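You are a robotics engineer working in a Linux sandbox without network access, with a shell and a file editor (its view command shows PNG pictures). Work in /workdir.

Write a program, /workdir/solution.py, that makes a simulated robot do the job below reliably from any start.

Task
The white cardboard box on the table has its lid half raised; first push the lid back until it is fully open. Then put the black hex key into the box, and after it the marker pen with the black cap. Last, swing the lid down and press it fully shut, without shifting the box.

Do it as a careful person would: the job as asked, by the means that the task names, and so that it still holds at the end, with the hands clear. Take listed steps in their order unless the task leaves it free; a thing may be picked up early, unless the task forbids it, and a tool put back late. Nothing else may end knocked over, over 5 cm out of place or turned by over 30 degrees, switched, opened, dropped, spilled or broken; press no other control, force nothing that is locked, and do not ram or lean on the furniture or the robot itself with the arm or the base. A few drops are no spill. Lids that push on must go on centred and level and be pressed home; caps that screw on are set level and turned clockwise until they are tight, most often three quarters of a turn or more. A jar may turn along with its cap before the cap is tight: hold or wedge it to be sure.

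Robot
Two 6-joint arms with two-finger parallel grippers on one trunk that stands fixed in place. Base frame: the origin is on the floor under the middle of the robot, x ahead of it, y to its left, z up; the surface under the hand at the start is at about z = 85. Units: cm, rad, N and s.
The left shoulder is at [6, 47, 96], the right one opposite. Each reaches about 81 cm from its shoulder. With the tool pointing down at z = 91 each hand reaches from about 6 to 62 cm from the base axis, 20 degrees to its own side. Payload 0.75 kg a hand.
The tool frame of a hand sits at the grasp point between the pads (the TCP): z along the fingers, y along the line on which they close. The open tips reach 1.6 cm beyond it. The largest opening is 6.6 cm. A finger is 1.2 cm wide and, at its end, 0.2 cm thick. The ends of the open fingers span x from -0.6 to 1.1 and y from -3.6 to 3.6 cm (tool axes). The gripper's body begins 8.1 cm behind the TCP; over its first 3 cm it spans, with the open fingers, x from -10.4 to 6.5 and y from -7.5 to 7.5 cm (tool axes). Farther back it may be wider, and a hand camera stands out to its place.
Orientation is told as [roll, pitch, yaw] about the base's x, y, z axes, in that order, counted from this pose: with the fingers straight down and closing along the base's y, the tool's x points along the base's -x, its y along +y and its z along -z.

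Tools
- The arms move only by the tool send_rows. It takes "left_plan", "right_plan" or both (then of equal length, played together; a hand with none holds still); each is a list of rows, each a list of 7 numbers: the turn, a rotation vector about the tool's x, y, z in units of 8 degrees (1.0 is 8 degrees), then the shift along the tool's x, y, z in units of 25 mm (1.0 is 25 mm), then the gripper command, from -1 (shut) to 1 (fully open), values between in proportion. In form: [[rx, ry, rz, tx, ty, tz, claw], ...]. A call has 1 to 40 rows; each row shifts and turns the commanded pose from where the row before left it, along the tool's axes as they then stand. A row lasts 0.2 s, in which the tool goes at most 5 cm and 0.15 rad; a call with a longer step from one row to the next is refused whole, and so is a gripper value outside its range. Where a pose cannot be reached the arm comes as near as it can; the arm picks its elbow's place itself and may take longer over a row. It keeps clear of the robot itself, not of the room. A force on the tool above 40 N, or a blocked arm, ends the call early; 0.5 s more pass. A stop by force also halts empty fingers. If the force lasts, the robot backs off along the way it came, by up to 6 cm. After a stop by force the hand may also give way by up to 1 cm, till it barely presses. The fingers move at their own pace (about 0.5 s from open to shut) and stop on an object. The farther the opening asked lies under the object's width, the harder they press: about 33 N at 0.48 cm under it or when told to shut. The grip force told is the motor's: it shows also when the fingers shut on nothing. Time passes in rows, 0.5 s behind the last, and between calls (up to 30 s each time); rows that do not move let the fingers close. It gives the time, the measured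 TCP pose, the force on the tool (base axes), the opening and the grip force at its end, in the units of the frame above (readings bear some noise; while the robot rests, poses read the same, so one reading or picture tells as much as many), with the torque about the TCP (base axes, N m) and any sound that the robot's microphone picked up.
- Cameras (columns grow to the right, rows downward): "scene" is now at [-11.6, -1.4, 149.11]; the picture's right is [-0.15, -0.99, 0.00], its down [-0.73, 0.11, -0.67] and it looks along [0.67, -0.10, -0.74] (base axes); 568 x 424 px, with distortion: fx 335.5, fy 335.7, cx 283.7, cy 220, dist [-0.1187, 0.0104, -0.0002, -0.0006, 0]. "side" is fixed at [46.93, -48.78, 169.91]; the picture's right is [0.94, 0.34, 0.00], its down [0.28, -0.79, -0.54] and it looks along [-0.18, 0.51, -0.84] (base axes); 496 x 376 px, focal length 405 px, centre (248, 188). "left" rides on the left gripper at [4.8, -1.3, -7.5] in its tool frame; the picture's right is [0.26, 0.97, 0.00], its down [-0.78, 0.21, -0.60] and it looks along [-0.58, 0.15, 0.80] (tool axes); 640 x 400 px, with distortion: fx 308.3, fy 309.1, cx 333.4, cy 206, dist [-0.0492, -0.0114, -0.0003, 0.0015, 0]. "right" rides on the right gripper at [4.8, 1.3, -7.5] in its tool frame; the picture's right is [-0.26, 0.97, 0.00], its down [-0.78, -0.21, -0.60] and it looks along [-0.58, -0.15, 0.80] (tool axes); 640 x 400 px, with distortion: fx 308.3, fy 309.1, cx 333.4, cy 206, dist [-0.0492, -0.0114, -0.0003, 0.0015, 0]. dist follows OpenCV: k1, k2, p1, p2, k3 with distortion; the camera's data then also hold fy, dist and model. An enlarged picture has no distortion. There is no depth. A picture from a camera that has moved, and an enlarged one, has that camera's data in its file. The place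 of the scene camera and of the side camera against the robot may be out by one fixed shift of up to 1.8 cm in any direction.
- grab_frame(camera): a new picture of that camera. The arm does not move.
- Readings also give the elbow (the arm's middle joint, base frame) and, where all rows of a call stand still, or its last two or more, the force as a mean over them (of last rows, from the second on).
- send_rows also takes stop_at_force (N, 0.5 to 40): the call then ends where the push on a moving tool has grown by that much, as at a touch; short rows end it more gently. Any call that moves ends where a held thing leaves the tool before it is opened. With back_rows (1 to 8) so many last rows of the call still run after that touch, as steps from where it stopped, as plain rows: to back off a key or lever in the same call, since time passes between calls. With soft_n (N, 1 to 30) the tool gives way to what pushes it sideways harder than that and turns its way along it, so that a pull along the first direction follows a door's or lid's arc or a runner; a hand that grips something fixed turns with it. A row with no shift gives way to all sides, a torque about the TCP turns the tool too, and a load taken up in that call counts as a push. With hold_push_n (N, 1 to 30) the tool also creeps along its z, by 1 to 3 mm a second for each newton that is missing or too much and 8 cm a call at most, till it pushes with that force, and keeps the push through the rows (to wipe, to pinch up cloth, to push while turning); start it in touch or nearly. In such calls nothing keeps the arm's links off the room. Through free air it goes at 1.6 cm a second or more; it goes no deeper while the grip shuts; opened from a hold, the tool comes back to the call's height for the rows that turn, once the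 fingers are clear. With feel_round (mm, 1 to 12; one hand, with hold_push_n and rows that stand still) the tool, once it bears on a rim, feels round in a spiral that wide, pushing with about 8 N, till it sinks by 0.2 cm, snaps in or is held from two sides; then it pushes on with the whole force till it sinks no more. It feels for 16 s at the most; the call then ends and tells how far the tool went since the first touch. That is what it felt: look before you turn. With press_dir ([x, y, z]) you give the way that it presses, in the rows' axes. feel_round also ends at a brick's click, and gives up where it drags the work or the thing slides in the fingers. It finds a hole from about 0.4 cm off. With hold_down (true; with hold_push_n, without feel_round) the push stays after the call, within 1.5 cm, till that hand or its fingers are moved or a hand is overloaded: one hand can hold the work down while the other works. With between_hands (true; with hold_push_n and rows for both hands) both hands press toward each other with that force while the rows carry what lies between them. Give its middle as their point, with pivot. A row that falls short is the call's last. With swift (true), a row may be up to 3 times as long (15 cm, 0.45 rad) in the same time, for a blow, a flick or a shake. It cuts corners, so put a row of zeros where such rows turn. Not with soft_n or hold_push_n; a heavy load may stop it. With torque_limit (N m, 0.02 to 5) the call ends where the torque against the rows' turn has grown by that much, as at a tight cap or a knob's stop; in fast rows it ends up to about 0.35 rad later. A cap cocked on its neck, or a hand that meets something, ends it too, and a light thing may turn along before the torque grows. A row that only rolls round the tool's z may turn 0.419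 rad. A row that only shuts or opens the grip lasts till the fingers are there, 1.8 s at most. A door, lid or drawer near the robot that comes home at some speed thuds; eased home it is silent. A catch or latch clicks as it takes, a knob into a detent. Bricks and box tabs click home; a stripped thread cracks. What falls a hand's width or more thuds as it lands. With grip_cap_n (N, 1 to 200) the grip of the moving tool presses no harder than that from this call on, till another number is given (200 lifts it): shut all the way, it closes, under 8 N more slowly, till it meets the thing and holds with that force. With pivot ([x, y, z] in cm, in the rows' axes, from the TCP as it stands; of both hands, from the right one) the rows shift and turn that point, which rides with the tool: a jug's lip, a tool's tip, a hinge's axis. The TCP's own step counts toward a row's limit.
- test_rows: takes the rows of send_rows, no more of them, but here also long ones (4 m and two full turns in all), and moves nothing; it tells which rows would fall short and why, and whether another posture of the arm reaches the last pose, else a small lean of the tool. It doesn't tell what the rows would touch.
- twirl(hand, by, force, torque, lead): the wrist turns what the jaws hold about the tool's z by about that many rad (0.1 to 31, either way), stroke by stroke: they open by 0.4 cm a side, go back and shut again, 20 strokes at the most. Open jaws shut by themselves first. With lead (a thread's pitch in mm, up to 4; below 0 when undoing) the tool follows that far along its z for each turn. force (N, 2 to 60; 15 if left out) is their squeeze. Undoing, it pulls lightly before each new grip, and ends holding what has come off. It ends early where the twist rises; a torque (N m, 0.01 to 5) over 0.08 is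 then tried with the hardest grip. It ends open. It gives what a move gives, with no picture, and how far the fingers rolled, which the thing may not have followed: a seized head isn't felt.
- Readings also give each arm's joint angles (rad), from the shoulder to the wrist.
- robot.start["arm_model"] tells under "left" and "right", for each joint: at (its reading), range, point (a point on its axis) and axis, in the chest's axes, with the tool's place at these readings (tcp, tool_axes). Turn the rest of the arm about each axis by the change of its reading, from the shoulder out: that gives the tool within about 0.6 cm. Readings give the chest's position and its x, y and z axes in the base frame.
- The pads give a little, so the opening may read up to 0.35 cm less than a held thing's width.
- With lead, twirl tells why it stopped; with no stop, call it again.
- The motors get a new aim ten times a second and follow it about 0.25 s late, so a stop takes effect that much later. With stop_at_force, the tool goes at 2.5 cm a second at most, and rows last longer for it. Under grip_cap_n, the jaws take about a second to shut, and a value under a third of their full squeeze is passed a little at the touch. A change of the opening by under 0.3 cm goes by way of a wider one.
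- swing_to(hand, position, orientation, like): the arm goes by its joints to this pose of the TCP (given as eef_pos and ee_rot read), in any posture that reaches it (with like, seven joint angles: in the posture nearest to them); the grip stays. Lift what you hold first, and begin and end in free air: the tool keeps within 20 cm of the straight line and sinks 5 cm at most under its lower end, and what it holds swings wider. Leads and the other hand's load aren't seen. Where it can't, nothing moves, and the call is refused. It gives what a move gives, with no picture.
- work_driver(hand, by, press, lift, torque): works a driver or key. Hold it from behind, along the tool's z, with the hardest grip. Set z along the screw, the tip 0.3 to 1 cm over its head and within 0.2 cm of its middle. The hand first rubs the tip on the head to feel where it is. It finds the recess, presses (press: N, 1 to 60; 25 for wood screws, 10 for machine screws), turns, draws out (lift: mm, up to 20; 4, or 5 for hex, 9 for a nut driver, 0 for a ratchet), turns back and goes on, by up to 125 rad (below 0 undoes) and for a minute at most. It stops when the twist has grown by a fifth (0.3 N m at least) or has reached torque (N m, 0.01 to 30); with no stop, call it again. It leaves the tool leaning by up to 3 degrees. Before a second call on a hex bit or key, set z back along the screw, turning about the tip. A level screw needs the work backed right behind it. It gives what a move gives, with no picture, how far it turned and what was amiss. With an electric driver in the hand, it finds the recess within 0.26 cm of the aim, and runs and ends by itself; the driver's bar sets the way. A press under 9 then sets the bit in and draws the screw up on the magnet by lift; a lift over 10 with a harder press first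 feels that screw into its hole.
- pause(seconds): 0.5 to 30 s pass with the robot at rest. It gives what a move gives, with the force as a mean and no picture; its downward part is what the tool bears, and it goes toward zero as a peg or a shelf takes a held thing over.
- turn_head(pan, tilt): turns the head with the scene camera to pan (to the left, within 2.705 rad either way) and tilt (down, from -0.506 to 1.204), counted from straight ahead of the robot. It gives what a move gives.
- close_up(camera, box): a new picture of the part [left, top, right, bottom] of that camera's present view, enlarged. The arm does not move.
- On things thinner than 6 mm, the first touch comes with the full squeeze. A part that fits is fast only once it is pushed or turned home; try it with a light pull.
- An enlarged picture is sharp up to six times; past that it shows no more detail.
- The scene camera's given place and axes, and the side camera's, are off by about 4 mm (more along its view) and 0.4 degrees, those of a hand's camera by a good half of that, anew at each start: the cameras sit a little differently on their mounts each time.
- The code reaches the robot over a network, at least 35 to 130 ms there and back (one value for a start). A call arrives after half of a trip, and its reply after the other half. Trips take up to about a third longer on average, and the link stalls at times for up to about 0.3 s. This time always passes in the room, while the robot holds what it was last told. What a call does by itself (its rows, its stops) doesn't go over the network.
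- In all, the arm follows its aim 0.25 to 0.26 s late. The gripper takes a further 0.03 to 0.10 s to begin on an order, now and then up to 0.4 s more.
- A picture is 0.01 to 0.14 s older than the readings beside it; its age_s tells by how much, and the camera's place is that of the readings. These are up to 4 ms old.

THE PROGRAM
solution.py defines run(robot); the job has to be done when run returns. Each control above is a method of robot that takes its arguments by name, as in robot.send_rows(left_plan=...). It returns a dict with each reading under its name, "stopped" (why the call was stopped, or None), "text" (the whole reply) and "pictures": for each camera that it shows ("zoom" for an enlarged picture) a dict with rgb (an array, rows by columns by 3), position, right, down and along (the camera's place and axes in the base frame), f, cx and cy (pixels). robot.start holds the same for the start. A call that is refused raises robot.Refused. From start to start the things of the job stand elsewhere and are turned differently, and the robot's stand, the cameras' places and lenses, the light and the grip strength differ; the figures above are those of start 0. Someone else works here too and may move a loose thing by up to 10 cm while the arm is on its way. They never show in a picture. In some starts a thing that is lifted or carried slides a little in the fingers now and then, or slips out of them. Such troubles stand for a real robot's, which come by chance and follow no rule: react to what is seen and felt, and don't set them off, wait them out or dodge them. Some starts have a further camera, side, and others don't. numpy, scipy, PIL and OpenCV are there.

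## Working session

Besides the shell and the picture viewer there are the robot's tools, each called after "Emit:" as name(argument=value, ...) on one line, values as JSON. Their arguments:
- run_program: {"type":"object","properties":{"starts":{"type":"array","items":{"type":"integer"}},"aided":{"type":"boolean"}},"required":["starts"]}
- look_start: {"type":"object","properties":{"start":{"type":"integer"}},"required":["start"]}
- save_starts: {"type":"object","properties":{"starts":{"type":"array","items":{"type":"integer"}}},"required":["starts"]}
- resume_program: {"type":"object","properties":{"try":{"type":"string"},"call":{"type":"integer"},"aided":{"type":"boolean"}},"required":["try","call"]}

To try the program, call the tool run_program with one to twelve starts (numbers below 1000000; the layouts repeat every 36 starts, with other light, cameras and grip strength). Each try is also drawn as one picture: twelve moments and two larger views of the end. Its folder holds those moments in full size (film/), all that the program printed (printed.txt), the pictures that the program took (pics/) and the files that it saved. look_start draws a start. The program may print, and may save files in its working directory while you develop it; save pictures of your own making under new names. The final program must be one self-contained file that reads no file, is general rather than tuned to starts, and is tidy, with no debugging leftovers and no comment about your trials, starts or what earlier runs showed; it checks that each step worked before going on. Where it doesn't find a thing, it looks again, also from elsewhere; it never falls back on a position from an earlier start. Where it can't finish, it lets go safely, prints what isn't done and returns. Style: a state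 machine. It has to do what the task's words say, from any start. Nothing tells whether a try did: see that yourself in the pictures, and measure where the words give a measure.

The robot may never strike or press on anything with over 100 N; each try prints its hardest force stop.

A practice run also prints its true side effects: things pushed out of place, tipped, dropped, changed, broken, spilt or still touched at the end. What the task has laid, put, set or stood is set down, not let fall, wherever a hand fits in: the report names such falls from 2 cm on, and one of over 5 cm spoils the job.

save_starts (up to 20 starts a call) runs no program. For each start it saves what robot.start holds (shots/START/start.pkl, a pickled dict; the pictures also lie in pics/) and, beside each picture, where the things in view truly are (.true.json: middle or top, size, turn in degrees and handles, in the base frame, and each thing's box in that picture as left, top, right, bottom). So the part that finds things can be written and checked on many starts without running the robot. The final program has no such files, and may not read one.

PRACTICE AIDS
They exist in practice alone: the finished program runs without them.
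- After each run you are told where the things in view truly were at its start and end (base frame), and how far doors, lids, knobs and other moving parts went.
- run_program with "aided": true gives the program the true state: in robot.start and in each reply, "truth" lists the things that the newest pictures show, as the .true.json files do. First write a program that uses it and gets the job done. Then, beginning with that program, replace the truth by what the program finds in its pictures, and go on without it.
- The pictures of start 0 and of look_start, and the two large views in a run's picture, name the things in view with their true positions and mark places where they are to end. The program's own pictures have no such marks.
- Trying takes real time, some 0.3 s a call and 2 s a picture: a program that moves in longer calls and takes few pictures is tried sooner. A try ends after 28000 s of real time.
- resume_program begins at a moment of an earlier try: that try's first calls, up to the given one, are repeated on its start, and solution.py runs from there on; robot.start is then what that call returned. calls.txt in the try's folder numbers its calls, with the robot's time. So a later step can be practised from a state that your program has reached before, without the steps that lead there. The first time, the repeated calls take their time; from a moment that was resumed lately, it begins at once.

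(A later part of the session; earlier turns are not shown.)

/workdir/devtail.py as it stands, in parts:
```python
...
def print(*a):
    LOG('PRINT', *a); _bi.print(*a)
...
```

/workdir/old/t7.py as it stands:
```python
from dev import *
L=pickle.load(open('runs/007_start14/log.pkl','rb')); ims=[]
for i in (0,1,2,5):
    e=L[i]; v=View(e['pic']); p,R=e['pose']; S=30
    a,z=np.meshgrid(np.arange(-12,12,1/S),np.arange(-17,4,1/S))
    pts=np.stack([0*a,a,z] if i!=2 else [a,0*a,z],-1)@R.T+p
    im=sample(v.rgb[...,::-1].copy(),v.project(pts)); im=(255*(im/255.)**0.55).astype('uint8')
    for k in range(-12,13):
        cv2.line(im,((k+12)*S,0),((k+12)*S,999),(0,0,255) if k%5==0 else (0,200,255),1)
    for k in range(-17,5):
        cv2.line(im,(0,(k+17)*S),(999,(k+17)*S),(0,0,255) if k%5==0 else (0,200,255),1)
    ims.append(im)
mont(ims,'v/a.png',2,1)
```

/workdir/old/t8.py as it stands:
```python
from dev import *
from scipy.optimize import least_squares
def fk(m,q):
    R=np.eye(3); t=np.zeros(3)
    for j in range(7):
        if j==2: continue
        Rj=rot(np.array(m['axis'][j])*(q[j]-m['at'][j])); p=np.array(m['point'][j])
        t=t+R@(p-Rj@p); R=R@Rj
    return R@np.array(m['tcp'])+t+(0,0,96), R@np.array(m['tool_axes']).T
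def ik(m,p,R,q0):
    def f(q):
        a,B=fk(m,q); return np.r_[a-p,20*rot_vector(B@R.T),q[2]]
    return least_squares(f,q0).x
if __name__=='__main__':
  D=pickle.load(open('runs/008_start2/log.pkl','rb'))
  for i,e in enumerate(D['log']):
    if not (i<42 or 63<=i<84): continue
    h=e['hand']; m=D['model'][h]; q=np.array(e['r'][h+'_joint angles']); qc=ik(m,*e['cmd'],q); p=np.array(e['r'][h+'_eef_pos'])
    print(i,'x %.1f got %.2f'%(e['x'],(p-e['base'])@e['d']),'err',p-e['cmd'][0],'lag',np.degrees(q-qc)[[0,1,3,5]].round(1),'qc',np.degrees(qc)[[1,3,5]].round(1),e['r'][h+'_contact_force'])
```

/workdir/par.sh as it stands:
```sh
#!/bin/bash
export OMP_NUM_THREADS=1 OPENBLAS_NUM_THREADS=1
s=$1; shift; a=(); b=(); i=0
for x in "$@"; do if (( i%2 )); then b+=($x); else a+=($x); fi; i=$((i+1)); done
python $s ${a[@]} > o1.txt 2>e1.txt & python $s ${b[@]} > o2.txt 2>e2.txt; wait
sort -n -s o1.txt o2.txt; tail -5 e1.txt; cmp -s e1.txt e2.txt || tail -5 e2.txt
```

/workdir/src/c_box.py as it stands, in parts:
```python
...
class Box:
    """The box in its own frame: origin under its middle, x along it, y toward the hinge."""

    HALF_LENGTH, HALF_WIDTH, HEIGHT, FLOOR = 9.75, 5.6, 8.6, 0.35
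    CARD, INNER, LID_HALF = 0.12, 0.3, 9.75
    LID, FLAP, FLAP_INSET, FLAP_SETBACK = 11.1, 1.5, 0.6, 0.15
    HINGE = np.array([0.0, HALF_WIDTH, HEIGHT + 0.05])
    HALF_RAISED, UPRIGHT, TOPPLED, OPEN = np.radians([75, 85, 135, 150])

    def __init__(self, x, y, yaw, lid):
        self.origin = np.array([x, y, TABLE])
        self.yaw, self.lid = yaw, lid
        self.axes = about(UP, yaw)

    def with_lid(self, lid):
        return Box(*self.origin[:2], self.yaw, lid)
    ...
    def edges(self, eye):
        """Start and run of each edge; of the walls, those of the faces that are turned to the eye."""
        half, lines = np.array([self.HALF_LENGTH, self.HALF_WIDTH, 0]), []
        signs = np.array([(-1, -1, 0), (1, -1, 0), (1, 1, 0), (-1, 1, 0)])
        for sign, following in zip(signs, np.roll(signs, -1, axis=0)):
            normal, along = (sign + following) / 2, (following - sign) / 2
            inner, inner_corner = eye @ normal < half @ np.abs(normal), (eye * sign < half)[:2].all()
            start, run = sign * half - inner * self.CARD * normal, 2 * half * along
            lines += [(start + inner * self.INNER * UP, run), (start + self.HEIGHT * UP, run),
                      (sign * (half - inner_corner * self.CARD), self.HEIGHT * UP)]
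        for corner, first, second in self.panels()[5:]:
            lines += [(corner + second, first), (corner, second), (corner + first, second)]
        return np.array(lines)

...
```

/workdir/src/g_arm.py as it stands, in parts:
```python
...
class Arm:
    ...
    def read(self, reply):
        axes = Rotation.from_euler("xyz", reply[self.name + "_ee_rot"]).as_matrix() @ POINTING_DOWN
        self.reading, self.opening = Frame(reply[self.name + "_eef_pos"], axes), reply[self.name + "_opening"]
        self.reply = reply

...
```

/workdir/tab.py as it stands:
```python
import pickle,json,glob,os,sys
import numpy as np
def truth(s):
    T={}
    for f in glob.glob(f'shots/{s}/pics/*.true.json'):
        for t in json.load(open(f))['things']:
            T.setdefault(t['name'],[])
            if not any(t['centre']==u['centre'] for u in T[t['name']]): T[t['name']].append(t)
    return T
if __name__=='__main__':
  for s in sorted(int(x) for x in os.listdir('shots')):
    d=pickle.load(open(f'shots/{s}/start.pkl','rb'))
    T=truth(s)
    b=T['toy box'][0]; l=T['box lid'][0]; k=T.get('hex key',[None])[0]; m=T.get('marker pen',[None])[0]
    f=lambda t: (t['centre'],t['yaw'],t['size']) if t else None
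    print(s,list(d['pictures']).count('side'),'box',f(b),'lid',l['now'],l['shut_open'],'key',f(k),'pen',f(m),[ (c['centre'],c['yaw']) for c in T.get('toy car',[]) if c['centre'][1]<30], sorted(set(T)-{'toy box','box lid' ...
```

```bash
cd /workdir && cat src/k_job.py
```

```text
# ---------------------------------------------------------------- the scene camera

class Lookout:
    """The camera on the head, with a correction of its tilt and height once the box has shown what they are."""

    def __init__(self, robot):
        self.robot, self.change, self.view = robot, None, None
        self.least_likeness = {KEY: 0.76, PEN: 0.76}

    def face(self, pan):
        self.robot.turn_head(pan=pan, tilt=0.8)
        self.change = None

    def _corrected(self, picture):
        view = View(picture)
        return view if self.change is None else view.moved(self.change, view.position)

    def picture(self):
        self.view = self._corrected(self.robot.grab_frame(camera="scene")["pictures"]["scene"])
        return self.view

    def close_up(self, points, margin):
        window = self.view.window(points, margin)
        if window is None:
            raise Trouble("that place is out of the scene camera's sight")
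        return self._corrected(self.robot.close_up(camera="scene", box=window)["pictures"]["zoom"])

    def measure_box(self, rough):
        """The box from a close-up, or None if that does not bear out the rough guess."""
        evidence = Evidence(self.close_up(rough.to_world(rough.outline(3.0)[0]), 22), rough)
        camera = [0.006, 0.006, 0.006, 0, 0, 0.7] if self.change is None else [0] * 6
        fit = Fit(evidence, rough, [0.6, 0.6, 0.03, 0.06, *camera]).search((4, 2), 400).refine((4, 3, 2.5, 2, 2, 1.5, 1.5))
        self.fit = fit
        if fit.quality < 0.4:
            return None
        if self.change is None:
            self.change = fit.change[4:]
            self.view = self.view.moved(self.change, self.view.position)
        return fit.box

    def find(self, kind, box):
        """The thing, sought all over the table and confirmed in a close-up, or None."""
        hidden, best, least = np.zeros_like(self.view.valid), None, self.least_likeness[kind]
        for _ in range(3):
            rough = find_thing(kind, self.view, box, np.array([22.0, -14.0]), 52, hidden, least=0.5)
            if rough is None or least > 0.93:
                break
            middle = rough.frame.position
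            around = middle + 14 * heading(np.arange(8) * np.pi / 4)
            best = find_thing(kind, self.close_up(around, 4), box, middle, 18, least=least) or best
            least = least if best is None else best.likeness
            hidden |= self.view.cover(rough.points, np.full(len(rough.points), 1.5))
        return best

    def misled(self, thing):
        """Asks for a better likeness from now on, since a hand found nothing where this thing seemed to lie."""
        if thing.likeness < 0.88:
            self.least_likeness[thing.kind] = thing.likeness + 0.04


# ---------------------------------------------------------------- the job

State = Enum("State", "START SURVEY SEARCH OPEN RAISE FETCH SET_DOWN CLOSE RECOVER FINISH END")


class Job:
    """The state machine. SURVEY checks what has been achieved and picks the next action; actions return to it."""

    ORDER = (KEY, PEN)
    FULLY_OPEN = Box.OPEN - np.radians(5)
    TRIES = {State.SURVEY: 50, State.SEARCH: 6, State.OPEN: 8, State.RAISE: 3, State.FETCH: 16, State.SET_DOWN: 18,
             State.CLOSE: 9, State.RECOVER: 18}

    def __init__(self, robot):
        self.robot, self.lookout = robot, Lookout(robot)
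        self.arms = [Arm(robot, name) for name in ("left", "right")]
        self.bench, self.kind, self.carry, self.holder = None, None, None, None
        self.opened, self.stowed, self.pressed_at, self.shut = False, [], [], False
        self.ready, self.hints, self.tries, self.trust_box = set(), {}, Counter(), False

    def run(self):
        steps = {State.START: self.start, State.SURVEY: self.survey, State.SEARCH: self.search,
                 State.OPEN: self.open_lid, State.RAISE: self.raise_lid, State.FETCH: self.fetch,
                 State.SET_DOWN: self.set_down, State.CLOSE: self.close_lid, State.RECOVER: self.recover,
                 State.FINISH: self.finish}
        state = State.START
        while state is not State.END:
            self.tries[state] += 1
            if self.tries[state] > self.TRIES.get(state, 1):
                print(f"Giving up after too many tries at {state.name}.")
                state = State.FINISH
            try:
                state = steps[state]()
            except (Trouble, self.robot.Refused) as trouble:
                print(f"{state.name}: {trouble}")
                state = State.RECOVER

    # ---- moving about

    def travel(self, arm, goal, must=False):
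        """Takes a hand to a pose by a clear way; if it must, by the best way there is."""
        for _ in range(3):
            route, cost = plan_route(self.bench, arm, goal)
            if cost < IMPOSSIBLE:
                break
        if cost >= IMPOSSIBLE and not must:
            raise Trouble(f"no clear way for the {arm.name} hand")
        arm.follow(route[:1], pace=1.5)
        arm.follow(route[1:2], pace=2.8, rows=5)
        arm.follow(route[2:], pace=1.5)

    def park(self, arms):
        for arm in arms:
            if length(arm.pose - arm.parking) > 3.5:
                self.travel(arm, arm.parking, must=True)

    def look_at(self, arm, points, distance, like=None):
        """Takes the open hand to where its camera sees these points."""
        pose, cost = plan_look(self.bench, arm, points, distance, like)
        if cost >= IMPOSSIBLE:
            raise Trouble(f"the {arm.name} hand cannot get a view")
        self.park(other for other in self.arms if other is not arm)
        self.travel(arm, pose)
        arm.grip(WIDE)

    def look_for(self, arm, kind, middle, half, least=0.62):
        return find_thing(kind, arm.picture(), self.bench.box, middle, half, arm.behind_fingers(WIDE), least)

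    def check_box(self):
        """Makes sure that the box still stands where it was surveyed."""
        box = self.bench.box
        fit = None if self.trust_box else find_box(self.lookout.picture(), box, [box.lid])
        if fit is not None and fit.box.apart(box) > 1.2:
            self.trust_box = True
            raise Trouble("the box seems to have been moved")

    def calibrate(self, arm, like=None):
        """Measures the arm's error by looking at the box, from a pose like the one that it is to work in."""
        box = self.bench.box
        wanted = arm.looks + (1 if arm.looks or like is None else 2)
        for attempt in range(4):
            self.look_at(arm, box.to_world(box.outline(4.0)[0]), 27 + 3 * attempt, like if arm.looks else None)
            self.check_box()
            fit = Fit(Evidence(arm.picture(), box), box, [0, 0, 0, 0.03, *arm.uncertainty()], arm.frame.position)
            fit.search().refine()
            self.fit = fit
            if fit.quality > 0.45 and fit.seen > 0.3:
                arm.learn(fit.change[4:], fit.covariance[4:, 4:])
            if arm.looks >= wanted:
                return
        raise Trouble(f"the {arm.name} camera does not show the box clearly")

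    # ---- looking

    def start(self):
        """Parks the hands. One that is out beside the bench is drawn back round the bench's post first."""
        for arm in self.arms:
            pose, way = arm.pose, []
            outward = np.sign(arm.mount[1])
            if outward * (pose[1] - arm.mount[1]) > 5:
                inside = arm.mount[1] + 11 * outward
                way = [np.r_[arm.mount[0] + 9, y, pose[2:]] for y in (outward * max(abs(pose[1]), abs(inside)), inside)]
            arm.follow(np.array(way + [arm.parking]), pace=2.5, rows=5)
        self.lookout.face(-0.1)
        return State.SURVEY

    def locate_box(self):
        last = self.bench and self.bench.box
        lids = [Box.HALF_RAISED] if last is None else [last.lid]
        for pan in (None, -0.1, 0.35, -0.55):
            if pan is not None:
                self.lookout.face(pan)
                lids = np.radians([0, 40, 75, 110, 150])
            fit = find_box(self.lookout.picture(), last, lids)
            box = fit and self.lookout.measure_box(fit.box)
            if box:
                self.trust_box &= last is not None and box.apart(last) < 1.0
                return box
        raise Trouble("the box is nowhere to be seen")

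    def survey(self):
        self.park(self.arms)
        box, things = self.locate_box(), {}
        for kind in self.ORDER:
            if kind not in self.stowed:
                thing = self.lookout.find(kind, box) or (self.bench and self.bench.things.get(kind))
                things.update({kind: thing} if thing else {})
        self.bench = Bench(self.lookout.view, box, things)
        return self.next_action()

    def next_action(self):
        bench = self.bench
        is_open = bench.box.lid > self.FULLY_OPEN
        self.opened |= is_open
        waiting = [kind for kind in self.ORDER if kind not in self.stowed]
        if not waiting:
            self.shut = self.lid_is_home()
            return State.FINISH if self.shut else State.CLOSE
        for self.kind in waiting[:1] if is_open else waiting:
            if self.kind not in bench.things:
                return State.SEARCH
            if not is_open and self.kind not in self.ready and self.must_move_first():
                return State.FETCH
        if not is_open:
            return State.OPEN
        if bench.in_box(bench.things[self.kind]):
            self.note(self.kind, bench.things[self.kind])
            return self.next_action()
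        self.carry = self.plan(Box.OPEN)
        return State.RAISE if self.carry is None and self.plan(Box.UPRIGHT) else State.FETCH

    def lid_is_home(self):
        """Whether the lid lies flat, and either sank by its last few degrees under a press or withstood a second."""
        lid = np.degrees(self.bench.box.lid)
        return lid < 3.3 and (len(self.pressed_at) > 1 or any(3 < before - lid < 9 for before in self.pressed_at))

    def note(self, kind, thing):
        self.bench.note(kind, thing)
        if thing is not None and self.bench.in_box(thing):
            print(f"The {kind.name} lies in the box.")
            self.stowed.append(kind)

    def plan(self, lid, held=None):
        """The best way to bring the present thing into the box; the more it has been moved, the more direct."""
        kind = self.kind
        thing = self.bench.things[kind] if held is None else self.carry.spot
        return best_chain(self.bench, thing, self.arms, lid, 0.3 + 0.3 * self.tries[kind] ** 2, held,
                          self.hints.get(kind, ()))

    def must_move_first(self):
        """Whether the open lid would be so much in the way of the present thing that it is better moved now."""
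        later = self.plan(Box.OPEN)
        cost = np.inf if later is None else later.cost
        self.carry = self.plan(self.bench.box.lid) if cost > 3.2 else None
        if self.carry is not None and self.carry.cost < cost - 0.3:
            return True
        self.ready.add(self.kind)
        return False

    def search(self):
        """Looks with the hands' cameras where the scene camera cannot, and then over the rest of the table."""
        bench, box = self.bench, self.bench.box
        places = bench.places[1::3, 1::3]
        hidden = grow(bench.behind_box, 3)[1::3, 1::3]
        near = np.min([length(places - arm.mount) for arm in self.arms], axis=0) < 74
        inside = box.outside(box.to_local(places)) < -0.5
        zones = [inside] if self.opened else []
        zones += [hidden & ~inside & near]
        zones += [bench.bare[1::3, 1::3] & near & (np.abs(places[..., 1] - y) < 14) for y in (-14, -40, 12)]
        for zone in zones:
            points = places[zone] + 0.4 * UP
            for _ in range(2):
                if len(points) < 6:
                    break
                arm = min(self.arms, key=lambda arm: plan_look(bench, arm, points, 30)[1])
                if not arm.looks:
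                    self.calibrate(arm)
                self.look_at(arm, points, 30)
                thing = self.look_for(arm, self.kind, points.mean(axis=0), 32)
                if thing is not None:
                    self.note(self.kind, thing)
                    return State.SURVEY
                points = points[~sees(box, arm, arm.frame, points)]
        print(f"The {self.kind.name} was not found.")
        return State.RAISE if box.lid > self.FULLY_OPEN else State.SURVEY

    # ---- the lid

    def push_lid(self, ends):
        stroke = plan_stroke(self.bench, self.arms, ends)
        if stroke is None or stroke.cost >= IMPOSSIBLE:
            raise Trouble("no hand can get at the lid")
        arm, path = stroke.arm, stroke.path()
        self.stroke = stroke
        if not (stroke.pressing and arm.looks):
            self.calibrate(arm, path[len(path) // 2])
        arm.grip(stroke.opening)
        self.travel(arm, path[0])
        self.check_box()
        arm.settle(path[0], 0.4)
        arm.follow(path[1:2])
        if arm.settle(path[1]) > 0.8:
            raise Trouble(f"the {arm.name} hand does not get to the lid")
        self.bench.box = self.bench.box.with_lid(Box.OPEN if stroke.end == Box.TOPPLED else stroke.end)
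        arm.follow(path[2:-2 - stroke.pressing], pace=0.5)
        if stroke.pressing:
            self.pressed_at.append(np.degrees(stroke.box.lid))
            arm.press_down(3.0 * len(self.pressed_at), 2.5)
        arm.follow(path[-2:])
        self.trust_box = False
        return State.SURVEY

    def open_lid(self):
        """The lid runs on to its stop once it leans far enough back; a push against the stop would tip the box."""
        lid = self.bench.box.lid
        return self.push_lid([Box.TOPPLED, (lid + Box.TOPPLED) / 2] if lid < np.radians(120) else [Box.OPEN])

    def raise_lid(self):
        """Stands the lid up for the while, to get at a thing that has come to lie under it."""
        self.ready.discard(self.kind)
        return self.push_lid([Box.UPRIGHT])

    def close_lid(self):
        lid = np.degrees(self.bench.box.lid)
        ends = [65, 100, 125] if lid > 95 else [0, 35]
        return self.push_lid([np.radians(end) for end in ends if end == 0 or end < lid - 12])

    # ---- the key and the pen

    def fetch(self):
        bench, kind, carry = self.bench, self.kind, self.carry
        if carry is None:
            raise Trouble(f"no way found to carry the {kind.name}")
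        arm, expected = carry.legs[0][0], bench.things[kind]
        if len(carry.legs) == 1 or not arm.looks:
            self.calibrate(arm, carry.put[0] if len(carry.legs) == 1 else None)
        self.look_at(arm, expected.surroundings(), 20, carry.pick[0])
        thing = self.look_for(arm, kind, expected.frame.position, 20)
        bench.note(kind, thing)
        if thing is None:
            self.lookout.misled(expected)
        if thing is None or length(thing.points - expected.points).max() > 3.5:
            raise Trouble(f"the {kind.name} is not where it was")
        self.carry = carry = plan_carry(bench, thing, carry.legs, seed=carry.numbers)
        if carry.cost >= IMPOSSIBLE:
            raise Trouble(f"the {kind.name} cannot be picked up as planned")
        arm.grip(approach_opening(kind))
        self.travel(arm, carry.pick[-1])
        arm.settle(carry.pick[-1], 0.4)
        if not still_lies(thing, arm.picture(), bench.box, arm.behind_fingers(approach_opening(kind))):
            raise Trouble(f"the {kind.name} is no longer under the hand")
        self.lower(arm, carry.pick)
        arm.grip(release_opening(kind))
        arm.press_down(2.0, 1.0)
        arm.grip(0.0)
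        if not self.holds(arm):
            arm.grip(release_opening(kind))
            arm.follow(carry.pick[1:])
            raise Trouble(f"the fingers missed the {kind.name}")
        self.holder = arm
        bench.note(kind, None)
        arm.load = np.c_[grip_frame(thing, carry.grip).to_local(thing.core), np.full(len(thing.core), kind.radius)]
        arm.follow(carry.pick[1:], pace=0.8)
        return State.SET_DOWN

    def holds(self, arm):
        return arm.claw == -1 and max(0.1, 2 * self.kind.radius - 0.7) < arm.opening < 2 * self.kind.radius + 0.5

    @staticmethod
    def lower(arm, poses):
        """Comes down along these poses (lowest first) until a fingertip rests lightly on the table."""
        arm.follow(poses[-2:0:-1], pace=0.8)
        if arm.settle(poses[1]) > 1.0:
            raise Trouble(f"the {arm.name} hand does not get down to the table")
        arm.follow((poses[0] + 0.5 * (poses[1] - poses[0]))[None])
        arm.touch_table(2.0)

    def set_down(self):
        arm, kind, carry = self.holder, self.kind, self.carry
        poses, into_box = carry.put, len(carry.legs) == 1
        self.travel(arm, poses[-1])
        self.check_box()
        if not self.holds(arm):
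            raise Trouble(f"the {kind.name} is no longer in the hand")
        arm.settle(poses[-1], 0.3)
        if into_box:
            arm.follow(poses[-2:0:-1])
            arm.follow(poses[:1])
            if arm.settle(poses[0], 0.4) > 1.0:
                raise Trouble(f"the {arm.name} hand does not get down into the box")
        else:
            self.lower(arm, poses)
            self.tries[kind] += 1
            self.hints[kind] = carry.numbers[-5:]
        self.let_go()
        arm.follow(poses[1:])
        self.trust_box = False
        self.bench.note(kind, carry.spot)
        if into_box:
            self.look_at(arm, carry.spot.surroundings(), 24, poses[0])
            self.note(kind, self.look_for(arm, kind, self.bench.box.origin, 14, least=0.55))
        return State.SURVEY

    def let_go(self):
        arm, self.holder = self.holder, None
        arm.load = arm.load[:0]
        arm.grip(release_opening(self.kind))

    # ---- when things go wrong, and the end

    def recover(self):
        """Goes on with a thing that is still held, by a new plan; otherwise starts afresh with a survey."""
        if self.bench is None:
            return State.SURVEY if self.tries[State.SURVEY] else State.FINISH
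        if self.holder is not None and not self.holds(self.holder):
            self.let_go()
        if self.holder is None:
            return State.SURVEY
        self.park([self.holder])
        box = self.locate_box()
        self.bench = Bench(self.lookout.view, box, self.bench.things)
        carry = self.plan(Box.OPEN if box.lid > self.FULLY_OPEN else box.lid, self.carry.grip)
        if carry is None:
            raise Trouble(f"no place found for the {self.kind.name}")
        self.carry = carry._replace(pick=self.carry.pick)
        return State.SET_DOWN

    def finish(self):
        """Lays down what is held, clears the hands and tells how far the job has got."""
        try:
            if self.holder is not None:
                self.travel(self.holder, self.carry.pick[-1], must=True)
                self.lower(self.holder, self.carry.pick)
                self.let_go()
            if self.bench is not None:
                self.park(self.arms)
        except (Trouble, self.robot.Refused) as trouble:
            print(f"FINISH: {trouble}")
        missing = ["opening the lid"] * (not self.opened)
        missing += [f"putting the {kind.name} into the box" for kind in self.ORDER if kind not in self.stowed]
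        missing += ["pressing the lid shut"] * (not self.shut)
        print("Not done: " + ", ".join(missing) + "." if missing else "Done: key and pen are in the box, its lid is shut.")
        return State.END


def run(robot):
    Job(robot).run()
```

```bash
cd /workdir && cat devtail.py build.py dev.py lg.sh mv.sh
```

```text
import time as _time, pickle as _pickle, traceback as _tb, builtins as _bi
np.set_printoptions(precision=2, suppress=True, linewidth=200)
_LOG = []
_S = {'n': 0, 'truth': {}, 'pics': 0, 't': 0, 'cpu': _time.process_time()}
def LOG(*a):
    with open('log.txt', 'a') as f:
        f.write(f"[{_S['n']:3d} {_S['t']:5.0f}s] " + ' '.join(str(x) for x in a) + '\n')
def print(*a):
    LOG('PRINT', *a); _bi.print(*a)
class _Robot:
    def __init__(self, robot):
        self._r, self.start, self.Refused = robot, robot.start, robot.Refused
        self._note(robot.start)
    def _note(self, r):
        for t in r.get('truth') or []:
            if t['name'] in ('toy box', 'box lid', 'hex key', 'marker pen'): _S['truth'][t['name']] = t
        _S['t'] = r.get('time_s', _S['t'])
    def __getattr__(self, name):
        def call(**k):
            r = getattr(self._r, name)(**k); _S['n'] += 1; self._note(r)
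            with open('moves.txt', 'a') as f:
                h = 'left' if 'left_plan' in k or k.get('camera') == 'left' else 'right'
                T = _S['truth']
                f.write(f"{_S['n']} {_S['t']:.1f} {name} {h} rows={len(k.get(h + '_plan', []))} { {a: b for a, b in k.items() if 'plan' not in a and a != 'press_dir'} } p={r.get(h + '_eef_pos')} r={r.get(h + '_ee_rot')} F={r.get(h + '_contact_force')} o={r.get(h + '_opening')} g={r.get(h + '_gripper_force')} stop={r.get('stopped')} lid={T.get('box lid', {}).get('now')} box={T.get('toy box', {}).get('centre')} key={T.get('hex key', {}).get('centre')} pen={T.get('marker pen', {}).get('centre')}\n")
                extra = [l for l in r['text'].split('\n') if any(w in l.lower() for w in ('sound', 'click', 'thud', 'heard', 'short', 'slid', 'left the'))]
                if extra: f.write('      ' + ' | '.join(extra)[:400] + '\n'); LOG('TEXT', ' | '.join(extra)[:200])
            return r
        return call
def _tbox(box):
    T = _S['truth']
    s = f"box {box.origin[:2]} yaw {np.degrees(box.yaw):.1f} lid {np.degrees(box.lid):.1f}"
    if 'toy box' in T:
        s += f" | err {box.origin[:2] - T['toy box']['centre'][:2]} {np.degrees(wrap(box.yaw - np.radians(T['toy box']['yaw']))):.1f} true lid {T.get('box lid', {}).get('now')}"
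    return s
def _tthing(th):
    if th is None: return 'None'
    s = f"{th.kind.name} {th.frame.position[:2]} yaw {np.degrees(th.yaw):.0f} side {th.side} sc {th.likeness:.2f}"
    t = _S['truth'].get(th.kind.name)
    if t:
        yaw = np.radians(t['yaw']); c = np.array(t['centre']) - about(UP, yaw) @ (0, 1.55 * (th.kind is KEY) * th.side, 0)
        s += f" | err {th.frame.position[:2] - c[:2]} {np.degrees(wrap(th.yaw - yaw)):.0f} z {t['centre'][2]}"
    return s
def _wrap(owner, name, after=None, before=None):
    old = owner[name] if isinstance(owner, dict) else getattr(owner, name)
    def new(*a, **k):
        t0 = _time.process_time()
        if before: LOG(name, before(*a, **k))
        r = old(*a, **k)
        if after: LOG('  ' + name, after(r, *a, **k), f'({_time.process_time() - t0:.1f}s)')
        return r
    if isinstance(owner, dict): owner[name] = new
    else: setattr(owner, name, new)
def _dump(job, tag):
    b = job.bench
    if b is None: return
    arms = [{k: v for k, v in a.__dict__.items() if k in ('name', 'offsets', 'doubt', 'looks', 'droop', 'claw', 'load', 'opening')} | {'reading': (a.reading.position, a.reading.axes)} for a in job.arms]
    v = b.view
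    _pickle.dump({'view': {k: x for k, x in v.__dict__.items() if k != 'source'}, 'box': (*b.box.origin[:2], b.box.yaw, b.box.lid), 'arms': arms,
                  'things': {k.name: (*t.frame.position[:2], t.yaw, t.side) for k, t in b.things.items()}, 'truth': _S['truth']}, open(f"bench_{_S['n']:03d}.pkl", 'wb'))
for _n in ('start', 'survey', 'search', 'open_lid', 'raise_lid', 'fetch', 'set_down', 'close_lid', 'recover', 'finish'):
    _wrap(Job, _n, before=lambda job: '=' * 10 + f" cpu {_time.process_time() - _S['cpu']:.0f}")
_wrap(Job, 'next_action', before=lambda job: (_dump(job, ''), ' ; '.join(_tthing(t) for t in job.bench.things.values()))[1])
_wrap(Lookout, 'measure_box', after=lambda r, s, rough: f"{_tbox(r) if r else 'None rough ' + _tbox(rough)} q {s.fit.quality:.2f} cam {s.fit.change[4:]}")
_wrap(Lookout, 'find', after=lambda r, *a: _tthing(r))
_wrap(Job, 'look_for', after=lambda r, *a, **k: _tthing(r))
_wrap(Arm, 'learn', after=lambda r, a, c, cov: f"{a.name} saw {np.degrees(c[:3])} {c[3:]} sd {np.degrees(np.sqrt(np.diag(cov))[:3])} {np.sqrt(np.diag(cov))[3:]} total {np.degrees(a.error[:3])} {a.error[3:]}")
_wrap(Job, 'calibrate', after=lambda r, j, *a: f"q {j.fit.quality:.2f} seen {j.fit.seen:.2f}")
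def _legs(legs): return ''.join(a.name[0] + ('' if l == Box.OPEN else "'") for a, l in legs)
_wrap(Job, 'plan', after=lambda r, j, lid, *a: f"{j.kind.name} lid {np.degrees(lid):.0f} " + ('None' if r is None else f"{_legs(r.legs)} cost {r.cost:.2f} grip {r.grip} spot {r.spot.frame.position[:2]}"))
_g = globals()
_wrap(_g, 'plan_stroke', after=lambda r, *a: 'None' if r is None else f"{r.arm.name} to {np.degrees(r.end):.0f} cost {r.cost:.2f} open {r.opening} n {r.numbers}")
_wrap(_g, 'plan_route', after=lambda r, b, a, g: f"{a.name} cost {r[1]:.2f} to {g}")
_wrap(_g, 'plan_look', after=lambda r, b, a, *x: f"{a.name} cost {r[1]:.2f}")
_wrap(_g, 'plan_carry', after=lambda r, *x, **k: f"{_legs(r.legs)} cost {r.cost:.2f} grip {r.grip}")
_wrap(_g, 'still_lies', after=lambda r, t, *x: f"{r} {_tthing(t)}")
_wrap(Arm, 'touch_table', after=lambda r, a, *x: f"{a.name} droop {a.droop:.2f} raw {a.reading.position[2]:.2f}")
_wrap(Arm, 'settle', after=lambda r, a, *x: f"off {r:.2f}")
_wrap(Arm, 'press_down', before=lambda a, *x: f"{a.pose}", after=lambda r, a, *x: f"{a.pose} tipz {(a.frame.to_world(TIP[None]))[0, 2] - TABLE:.2f} F {a.reply[a.name + '_contact_force']}")
_wrap(Arm, 'grip', after=lambda r, a, o: f"{o} -> {a.opening}")
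def run(robot):
    try:
        Job(_Robot(robot)).run()
    except Exception:
        LOG(_tb.format_exc()); raise
import glob,sys
parts=[open(f).read().strip('\n') for f in sorted(glob.glob('/workdir/src/*.py'))]
txt='\n\n\n'.join(parts)+'\n'
if 'dev' in sys.argv: txt+='\n\n'+open('/workdir/devtail.py').read()
for a in sys.argv[1:]:
    if a.endswith('.py'): txt+='\n\n'+open(a).read()
open('/workdir/solution.py','w').write(txt); compile(txt,'solution.py','exec'); print(len(txt.splitlines()),'lines')
import json,cv2,numpy as np,glob,pickle,time,os,sys
for _f in sorted(glob.glob('/workdir/src/*.py')): exec(compile(open(_f).read(),_f,'exec'))
from mont import *
from tab import truth
np.set_printoptions(precision=2,suppress=True,linewidth=180)
def load(f):
    p=json.load(open(f.replace('.png','.json'))); p['rgb']=cv2.imread(f)[...,::-1]; return p
def start(s): return pickle.load(open(f'/workdir/shots/{s}/start.pkl','rb'))
def true_box(s):
    T=truth(s if os.path.exists(f'shots/{s}') else s%36); b=T['toy box'][0]
    return Box(*b['centre'][:2],np.radians(b['yaw']),np.radians(74.9))
def draw(v,b,k=1,crop=False):
    im=cv2.resize(v.rgb[...,::-1],None,fx=k,fy=k,interpolation=cv2.INTER_CUBIC)
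    P,D=b.outline(0.7); h=b.hides(P,b.to_local(v.position)); px=v.project(b.to_world(P[~h]))*k+(k-1)/2
    for p in px: cv2.circle(im,tuple(np.rint(np.clip(p,-9e3,9e3)).astype(int)),1,(0,0,255),-1)
    if crop:
        c=px.mean(0).astype(int); im=im[max(0,c[1]-crop):c[1]+crop,max(0,c[0]-crop):c[0]+crop]
    return im
class Fake:
    def __init__(self,s): self.start=start(s)
def load_bench(f,s=None):
    """bench and arms as a run saved them"""
    d=pickle.load(open(f,'rb')); s=int(f.split('start')[1].split('/')[0]) if s is None else s
    v=View.__new__(View); v.__dict__.update(d['view']); box=Box(*d['box'])
    things={k:Thing(k,*d['things'][k.name]) for k in (KEY,PEN) if k.name in d['things']}
    r=Fake(s%36); arms=[Arm(r,h) for h in ('left','right')]
    for a,e in zip(arms,d['arms']):
        a.__dict__.update({k:x for k,x in e.items() if k!='reading'}); a.reading=Frame(*e['reading']); a.reach.shoulder=a.mount+a.offsets[6:9]
    return Bench(v,box,things),arms
def top_view(b,k=5):
    h=b.filled.sum(2); im=np.zeros(h.shape+(3,),np.uint8); im[b.bare]=(200,200,200); im[b.behind_box]=(120,160,120)
    im[h>0]=np.stack([0*h,255-h*18,255+0*h],-1)[h>0]
    im=cv2.resize(im[::-1,::-1],None,fx=k,fy=k,interpolation=cv2.INTER_NEAREST)
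    px=lambda p:(int((b.CELLS[1]-.5-(p[1]-b.CORNER[1]))*k),int((b.CELLS[0]-.5-(p[0]-b.CORNER[0]))*k))
    for p in b.box.to_world(b.box.outline(0.7)[0]): cv2.circle(im,px(p),1,(255,0,0),-1)
    for t in b.things.values():
        for p in t.points: cv2.circle(im,px(p),2,(0,0,0),-1)
    return im
#!/bin/bash
# short log of a run
f=$(ls -d runs/$1 | head -1); grep -v -E "plan_route|plan_look|settle|  grip |press_down|plan_carry" $f/log.txt | cut -c1-${2:-200}
#!/bin/bash
awk -v a=$2 -v b=$3 '($1+0>=a && $1+0<=b) || (/^   / && p) {p=1; print; next} {p=0}' runs/$1/moves.txt | sed -e 's/send_rows //; s/stop=None//; s/{} //; s/, /,/g' | cut -c1-${4:-210}
```

```bash
cd /workdir && cat t10.py; echo -----; cat t8.py; echo -----; cat t7.py; ls runs
```

```text
# bundle fit of the box's dimensions
from t8 import *
names=['HALF_WIDTH','HEIGHT','CARD','INNER','LID','LID_HALF','FLAP','FLAP_INSET','FLAP_SETBACK','HY','HZ']
def get(n): return Box.HINGE[1] if n=='HY' else Box.HINGE[2] if n=='HZ' else getattr(Box,n)
def put(n,x):
    if n=='HY': Box.HINGE[1]=x
    elif n=='HZ': Box.HINGE[2]=x
    else: setattr(Box,n,x)
fits=[]
if not os.path.exists('v/fits.pkl'):
  for run in sorted(glob.glob('runs/01[245]_start*')):
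    for s,h,f,(p,r),box,cal in looks(run):
        v=View(load(f)); ev=Evidence(v,box)
        fit=Fit(ev,box,[0,0,0,0.002,.04,.04,.04,1.,1.,1.],p).search().refine()
        if fit.quality>0.55 and fit.seen>0.5: fits.append((f,box,p,fit.change,r,h,run))
  pickle.dump([(f,(*b.origin[:2],b.yaw,b.lid),*x) for f,b,*x in fits],open('v/fits.pkl','wb'))
fits=[]
for f,b,p,c,r,h,run in pickle.load(open('v/fits.pkl','rb')):
    box=Box(*b); fit=Fit(Evidence(View(load(f)),box),box,[0,0,0,0.002,.04,.04,.04,1.,1.,1.],p); fit.change=c; fits.append(fit)
print(len(fits))
for it in range(6):
    H=np.eye(len(names))/0.1**2; g=np.zeros(len(names)); Q=[]; R=[]
    for fit in fits:
        fit.refine((2,1.5,1.5)); Q.append(fit.quality); box,view=fit.at(fit.change); eye=box.to_local(view.position)
        def model():
            e=box.edges(eye); return (e[:,None,0]+np.linspace(.06,.94,12)[:,None]*e[:,None,1]).reshape(-1,3),np.repeat(unit(e[:,1]),12,0)
        P,D=model(); px=view.project(box.to_world(P)); al=unit(view.project(box.to_world(P+.3*D))-px); N=al[:,::-1]*(-1,1)
        ok=~box.hides(P,eye)&(view.lookup(fit.evidence.blind,px,True)==0)
        steps=np.arange(-5.5,5.6,.25); lines=px[:,None]+steps[None,:,None]*N[:,None]
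        l,w=(sum(sample(im,lines+k*al[:,None]) for k in (-3,-1.5,0,1.5,3))/5 for im in (fit.evidence.light,fit.evidence.warm))
        l,w=l[:,4:]-l[:,:-4],w[:,4:]-w[:,:-4]; st=steps[2:-2]; sl=np.hypot(l,1.5*w); pk=np.zeros_like(sl,bool); pk[:,1:-1]=(sl[:,1:-1]>=sl[:,:-2])&(sl[:,1:-1]>sl[:,2:])
        pull=fit.evidence.strength(l,w)*pk*np.exp(-.5*(st/2)**2); W=pull.max(1)*ok*np.repeat(length(box.edges(eye)[:,1])/15,12); miss=st[pull.argmax(1)]
        Jc=np.einsum('kni,ni->nk',fit._pixels(fit.change+1e-4*np.eye(10),P,box.lid)-px,N)/1e-4
        Jm=[]
        for n in names:
            x=get(n); put(n,x+1e-3); Jm.append(dot(view.project(box.to_world(model()[0]))-px,N)/1e-3); put(n,x)
        Jm=np.array(Jm).T; A=Jc.T@(W[:,None]*Jc)+np.diag(fit.sigma**-2); B=Jc.T@(W[:,None]*Jm); Ai=np.linalg.inv(A)
        H+=Jm.T@(W[:,None]*Jm)-B.T@Ai@B; g+=Jm.T@(W*miss)-B.T@Ai@(Jc.T@(W*miss)); R.append(np.sqrt((W*miss**2).sum()/W.sum()))
    d=np.linalg.solve(H,g)
    for n,x in zip(names,d): put(n,get(n)+1.3*x)
    print(f'q {np.mean(Q):.3f} rms {np.mean(R):.2f}',{n:round(float(get(n)),3) for n in names},flush=True)
-----
# true hand poses from calibration pictures
from dev import *
import re
def looks(run):
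    L=[l for l in open(run+'/moves.txt') if re.match(r'\d',l)]; s=int(run.split('start')[1]); T=truth(s%36)['toy box'][0]
    files={h:sorted(glob.glob(f'{run}/pics/*_{h}.png'),key=lambda f:int(f.split('/')[-1].split('_')[0]))[1:] for h in ('left','right')}; k=Counter(); last={}; prev={}
    for i,l in enumerate(L):
        w=l.split(); h=w[3]
        if w[2]=='send_rows':
            prev[h]=last.get(h); last[h]=[np.array(eval(re.search(x+r'=(\[.*?\])',l).group(1))) for x in (' p',' r')]
        if w[2]=='grab_frame' and 'scene' not in l:
            f=files[h][k[h]]; k[h]+=1
            b=eval(re.search(r'box=(\[.*?\])',l).group(1)); lid=float(re.search(r'lid=(\S+)',l).group(1))
            if np.abs(np.array(b[:2])-T['centre'][:2]).max()<0.15: yield s,h,f,last[h],Box(*b[:2],np.radians(T['yaw']),np.radians(lid)),'scene' in L[i-1]
if __name__=='__main__':
  for run in sys.argv[1:]:
    out=[]
    for s,h,f,(p,r),box,cal in looks('runs/'+run):
        v=View(load(f)); ev=Evidence(v,box)
        fit=max((Fit(ev,box,[0,0,0,0.003,.04,.04,.04,1.,1.,1.],p).search().refine() for _ in range(2)),key=lambda f:f.rating())
        sd=np.sqrt(np.diag(fit.covariance))[4:]
        if fit.quality>0.55 and fit.seen>0.5 and sd[3:].max()<0.25:
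            out.append((run,h,p,r,fit.change[4:],fit.covariance[4:,4:]))
            print(run,h[0],f[-14:-9],int(cal),p,r,'|',np.degrees(fit.change[4:7]),fit.change[7:],f'q{fit.quality:.2f}',flush=True)
    pickle.dump(out,open(f'v/cal_{run}.pkl','wb'))
-----
# lid measurement on the survey pictures of runs
from dev import *
import re
def surveys(run):
    """(scene file, following zoom file, true lid, true box xy)"""
    L=[l for l in open(run+'/moves.txt') if re.match(r'\d',l)]
    sc=sorted(glob.glob(run+'/pics/*_scene.png'))[1:]; k=0; out=[]
    for i,l in enumerate(L):
        if 'grab_frame' in l and "'scene'" in l:
            lid=re.search(r'lid=(\S+)',l).group(1); f=sc[k]; k+=1
            z=f.replace(f[-13:],f'{int(f[-13:-10])+1:03d}_zoom.png')
            out.append((f,z if os.path.exists(z) else None,None if lid=='None' else float(lid)))
    return out
if __name__=='__main__':
  for run in sys.argv[1:]:
    run='runs/'+run; b,_=load_bench(sorted(glob.glob(run+'/bench_*.pkl'))[0]); seen=Counter(); last=b.box
    for f,z,lid in surveys(run):
        seen[lid,z is None]+=1
        if seen[lid,z is None]>2: continue
        v=View(load(f)); res=[]
        for l in (0,lid,75,150):
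            fit=find_box(v,last.with_lid(np.radians(l)),[np.radians(l)]); res.append(np.degrees(fit.box.lid))
        e=Evidence(v); bb=fit.box; vv=fit.view
        sup=[e.support(bb.with_lid(np.radians(l)),vv) for l in (0,5,30,75,110,150)]
        print(run[5:],f[-13:-10],'zoom' if z else '    ',lid,np.array(res),'BAD' if np.abs(np.array(res)-lid).max()>6 else '',flush=True)
003_start0
004_start19
004_start35
004_start8
005_start0
005_start36
006_start14
007_start14
008_start2
009_start0
010_start16
011_start16
012_start0
012_start2
013_start11
013_start12
013_start20
013_start25
013_start29
013_start3
013_start34
013_start4
013_start5
013_start6
013_start7
013_start8
014_start12
014_start16
014_start25
014_start7
015_start11
015_start12
015_start6
015_start7
```

```bash
cd /workdir && python - <<'E'
from tab import truth
T=truth(0)
for k,v in T.items(): print(k, v[0] if k in ('toy box','box lid','hex key','marker pen') else '')
E
python - <<'E'
import re
p='/workdir/src/c_box.py'; s=open(p).read()
s=s.replace("""    HALF_LENGTH, HALF_WIDTH, HEIGHT, FLOOR = 9.75, 5.6, 8.6, 0.35
    CARD, INNER, LID_HALF = 0.12, 0.3, 9.75
    LID, FLAP, FLAP_INSET, FLAP_SETBACK = 11.1, 1.5, 0.6, 0.15
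    HINGE = np.array([0.0, HALF_WIDTH, HEIGHT + 0.05])
""","""    HALF_LENGTH, HALF_WIDTH, HEIGHT, FLOOR, CARD = 9.75, 5.58, 8.74, 0.33, 0.1
    LID, LID_HALF, FLAP, FLAP_INSET, FLAP_SETBACK = 11.07, 9.87, 1.52, 0.47, 0.12
    HINGE = np.array([0.0, 5.6, 8.8])
""").replace("self.INNER","self.FLOOR")
open(p,'w').write(s)
E
time ./par.sh t8.py 012_start0 012_start2 014_start16 014_start25 015_start12 015_start11 2>&1 | cut -c1-170
```

```text
box lid {'name': 'box lid', 'centre': [47.6, 6.4, 99.7], 'handles': [[46.5, 6.7, 104.4]], 'moves': 'turns', 'axis': [0.31, 0.95, 0.0], 'pivot': [49.2, 5.8, 93.7], 'now': 74.9, 'shut_open': [0.0, 150.0], 'box': [305, 112, 359, 205]}
hex key {'name': 'hex key', 'centre': [40.9, -12.8, 85.2], 'size': [9.5, 3.6, 0.5], 'yaw': -81.0, 'tilt': 0, 'foot_top_z': [85.0, 85.5], 'handles': [[39.3, -12.1, 85.2]], 'box': [265, 231, 281, 273]}
toy box {'name': 'toy box', 'centre': [43.9, 7.6, 89.3], 'size': [19.5, 11.2, 8.6], 'yaw': -108.0, 'tilt': 0, 'foot_top_z': [85.0, 93.6], 'box': [271, 128, 359, 224]}
marker pen {'name': 'marker pen', 'centre': [36.3, -25.8, 85.9], 'size': [13.5, 2.0, 1.8], 'yaw': -60.0, 'tilt': 0, 'foot_top_z': [85.0, 86.8], 'box': [228, 266, 246, 332]}
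car roof 
front left wheel 
front right wheel 
rear left wheel 
toy car 
rear right wheel 
012_start0 l s/022 1 [ 39.82  14.9  110.44] [ 0.24  0.13 -1.94] | [0.84 0.83 0.44] [0.06 0.74 0.23] q0.77
012_start0 l s/034 1 [ 37.35   7.99 113.09] [-0.53  0.22  0.92] | [1.69 0.65 0.13] [0.15 0.6  0.02] q0.76
012_start0 r /093_ 1 [ 45.62  -2.44 110.89] [-0.46  0.71  2.82] | [ 2.35  3.06 -0.88] [-0.16 -0.99 -0.28] q0.74
012_start0 l s/163 1 [ 43.08   5.68 118.8 ] [-0.53  0.89  1.03] | [ 1.2   0.4  -0.68] [0.08 0.36 0.19] q0.69
012_start0 l s/224 0 [ 40.36  12.24 100.05] [ 0.04 -0.02 -1.9 ] | [0.92 0.86 0.76] [0.02 0.53 0.18] q0.75
012_start0 l s/296 1 [ 42.35  13.04 107.52] [ 0.24  0.09 -2.  ] | [1.   1.11 0.77] [0.03 0.66 0.29] q0.78
012_start2 l s/022 1 [ 45.55  20.83 110.24] [-0.33  0.06  0.17] | [ 3.71 -2.07 -3.48] [ 0.3  -0.53  0.05] q0.67
012_start2 l s/028 1 [ 43.14  21.63 112.35] [-0.51 -0.02  0.32] | [ 3.19 -2.62 -3.73] [ 0.17 -0.1   0.33] q0.69
012_start2 r /084_ 1 [ 42.79   6.79 108.21] [ 0.87  0.19 -0.66] | [-0.58 -2.32  1.31] [-0.28 -0.    0.19] q0.74
012_start2 l s/158 1 [ 43.84  15.81 107.09] [-0.23  0.04  0.28] | [ 2.15 -2.86 -3.98] [ 0.16 -0.3   0.11] q0.70
012_start2 l s/221 0 [ 45.16  21.05 104.8 ] [-0.07  0.01 -0.12] | [ 1.08 -1.91 -4.75] [0.26 0.15 0.21] q0.79
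012_start2 l s/374 1 [ 46.9   11.45 110.41] [-0.56  0.2   0.73] | [ 1.91 -2.79 -4.32] [0.18 0.29 0.64] q0.58
014_start16 r /028_ 1 [ 50.49  -8.41 111.13] [-0.31  0.66 -3.08] | [-2.19 -0.55 -2.91] [ 0.12 -0.05 -0.4 ] q0.71
014_start16 r /043_ 1 [ 44.04 -14.69 114.36] [ 0.64  0.36 -0.45] | [-3.78  1.35 -1.08] [-0.32  0.   -0.73] q0.82
014_start16 r /103_ 1 [ 40.13  -4.88 109.75] [ 0.15  0.66 -2.56] | [-2.01 -0.76 -2.85] [ 0.63 -0.04  0.17] q0.72
014_start16 r /143_ 1 [ 32.8   -7.46 116.55] [ 0.22 -0.33  0.53] | [-2.76 -0.24 -2.82] [ 0.21 -0.46 -0.41] q0.73
014_start16 r /203_ 0 [ 45.24 -11.87 102.01] [ 0.12 -0.19  0.6 ] | [-1.76 -1.22 -2.63] [-0.9  -1.21 -0.41] q0.71
014_start16 r /219_ 1 [ 34.71  -8.88 116.94] [ 0.3  -0.35  0.48] | [-2.58  0.48 -2.45] [ 0.29 -0.57 -0.41] q0.75
014_start16 r /272_ 0 [ 42.11  -6.83 100.86] [ 0.25 -0.17  0.76] | [-3.44 -0.02 -2.16] [ 0.09 -0.38 -0.66] q0.75
014_start16 l s/290 1 [ 36.22   4.92 111.89] [-0.46 -0.12  0.27] | [-0.32 -1.71 -3.07] [-0.27  0.4   0.71] q0.76
014_start16 l s/299 1 [ 45.17  15.63 108.34] [ 0.79  0.19 -2.11] | [ 0.92 -0.34 -2.56] [0.06 0.16 0.81] q0.78
014_start25 l s/021 1 [ 39.4   10.41 110.38] [-0.3   0.32  0.72] | [ 0.64 -1.81  2.27] [-0.52 -1.1   0.64] q0.77
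014_start25 l s/033 1 [ 40.03  20.17 112.99] [ 0.25  0.1  -2.04] | [-0.82 -2.03  1.16] [ 0.17 -0.14  0.83] q0.71
015_start12 r /027_ 1 [ 45.66  -4.79 110.83] [-0.06  0.62 -2.79] | [-1.82 -1.19  1.49] [ 0.06 -0.14  0.19] q0.78
015_start12 l s/106 1 [ 46.47  16.54 114.83] [0.17 0.47 2.96] | [-0.06  0.19  0.32] [-0.11 -0.    0.49] q0.80
015_start12 l s/115 1 [ 49.95  23.37 108.66] [ 0.15 -0.29 -1.6 ] | [-0.71 -0.1   0.5 ] [ 0.01 -0.09  0.19] q0.79
015_start12 r /277_ 1 [ 29.88   6.09 111.5 ] [ 0.35 -0.69  0.66] | [-1.8  -2.12  1.14] [-0.11 -0.08  0.28] q0.72
015_start12 r /335_ 0 [ 50.02  -1.19 100.94] [-0.09  0.73 -2.04] | [-1.46 -2.02  1.73] [-0.42 -0.04  0.06] q0.73
015_start12 l s/357 1 [ 48.34  18.23 107.79] [ 0.27  0.27 -2.65] | [-0.99 -0.31  0.  ] [-0.24  0.23  0.33] q0.80
015_start12 l s/419 0 [ 47.65  11.7  101.97] [-0.3  -0.31 -0.88] | [-0.56 -0.2   0.1 ] [-0.04  0.01  0.37] q0.85
015_start12 l s/439 1 [ 49.21  12.65 115.61] [ 0.13  0.8  -3.08] | [-1.02 -0.17 -0.4 ] [-0.29  0.23  0.29] q0.81
015_start11 r /024_ 1 [ 42.83  11.49 113.45] [ 1.02  0.72 -0.9 ] | [ 2.12  0.19 -0.29] [-0.2  -0.21  0.71] q0.77
015_start11 l s/101 1 [ 48.51  15.8  110.51] [ 0.37  0.18 -2.47] | [ 0.33 -1.94 -0.28] [-0.5  -0.24  0.98] q0.69
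015_start11 l s/106 1 [ 47.24  18.35 111.15] [ 0.42  0.02 -2.21] | [ 1.44 -2.63 -0.65] [-0.59 -0.48  0.91] q0.60
015_start11 l s/212 1 [ 40.33  14.64 114.96] [-0.23 -0.33 -0.52] | [-0.48 -1.46 -0.5 ] [-0.52  0.07  0.93] q0.77
real	0m45.536s
user	1m13.291s
sys	0m2.414s
```

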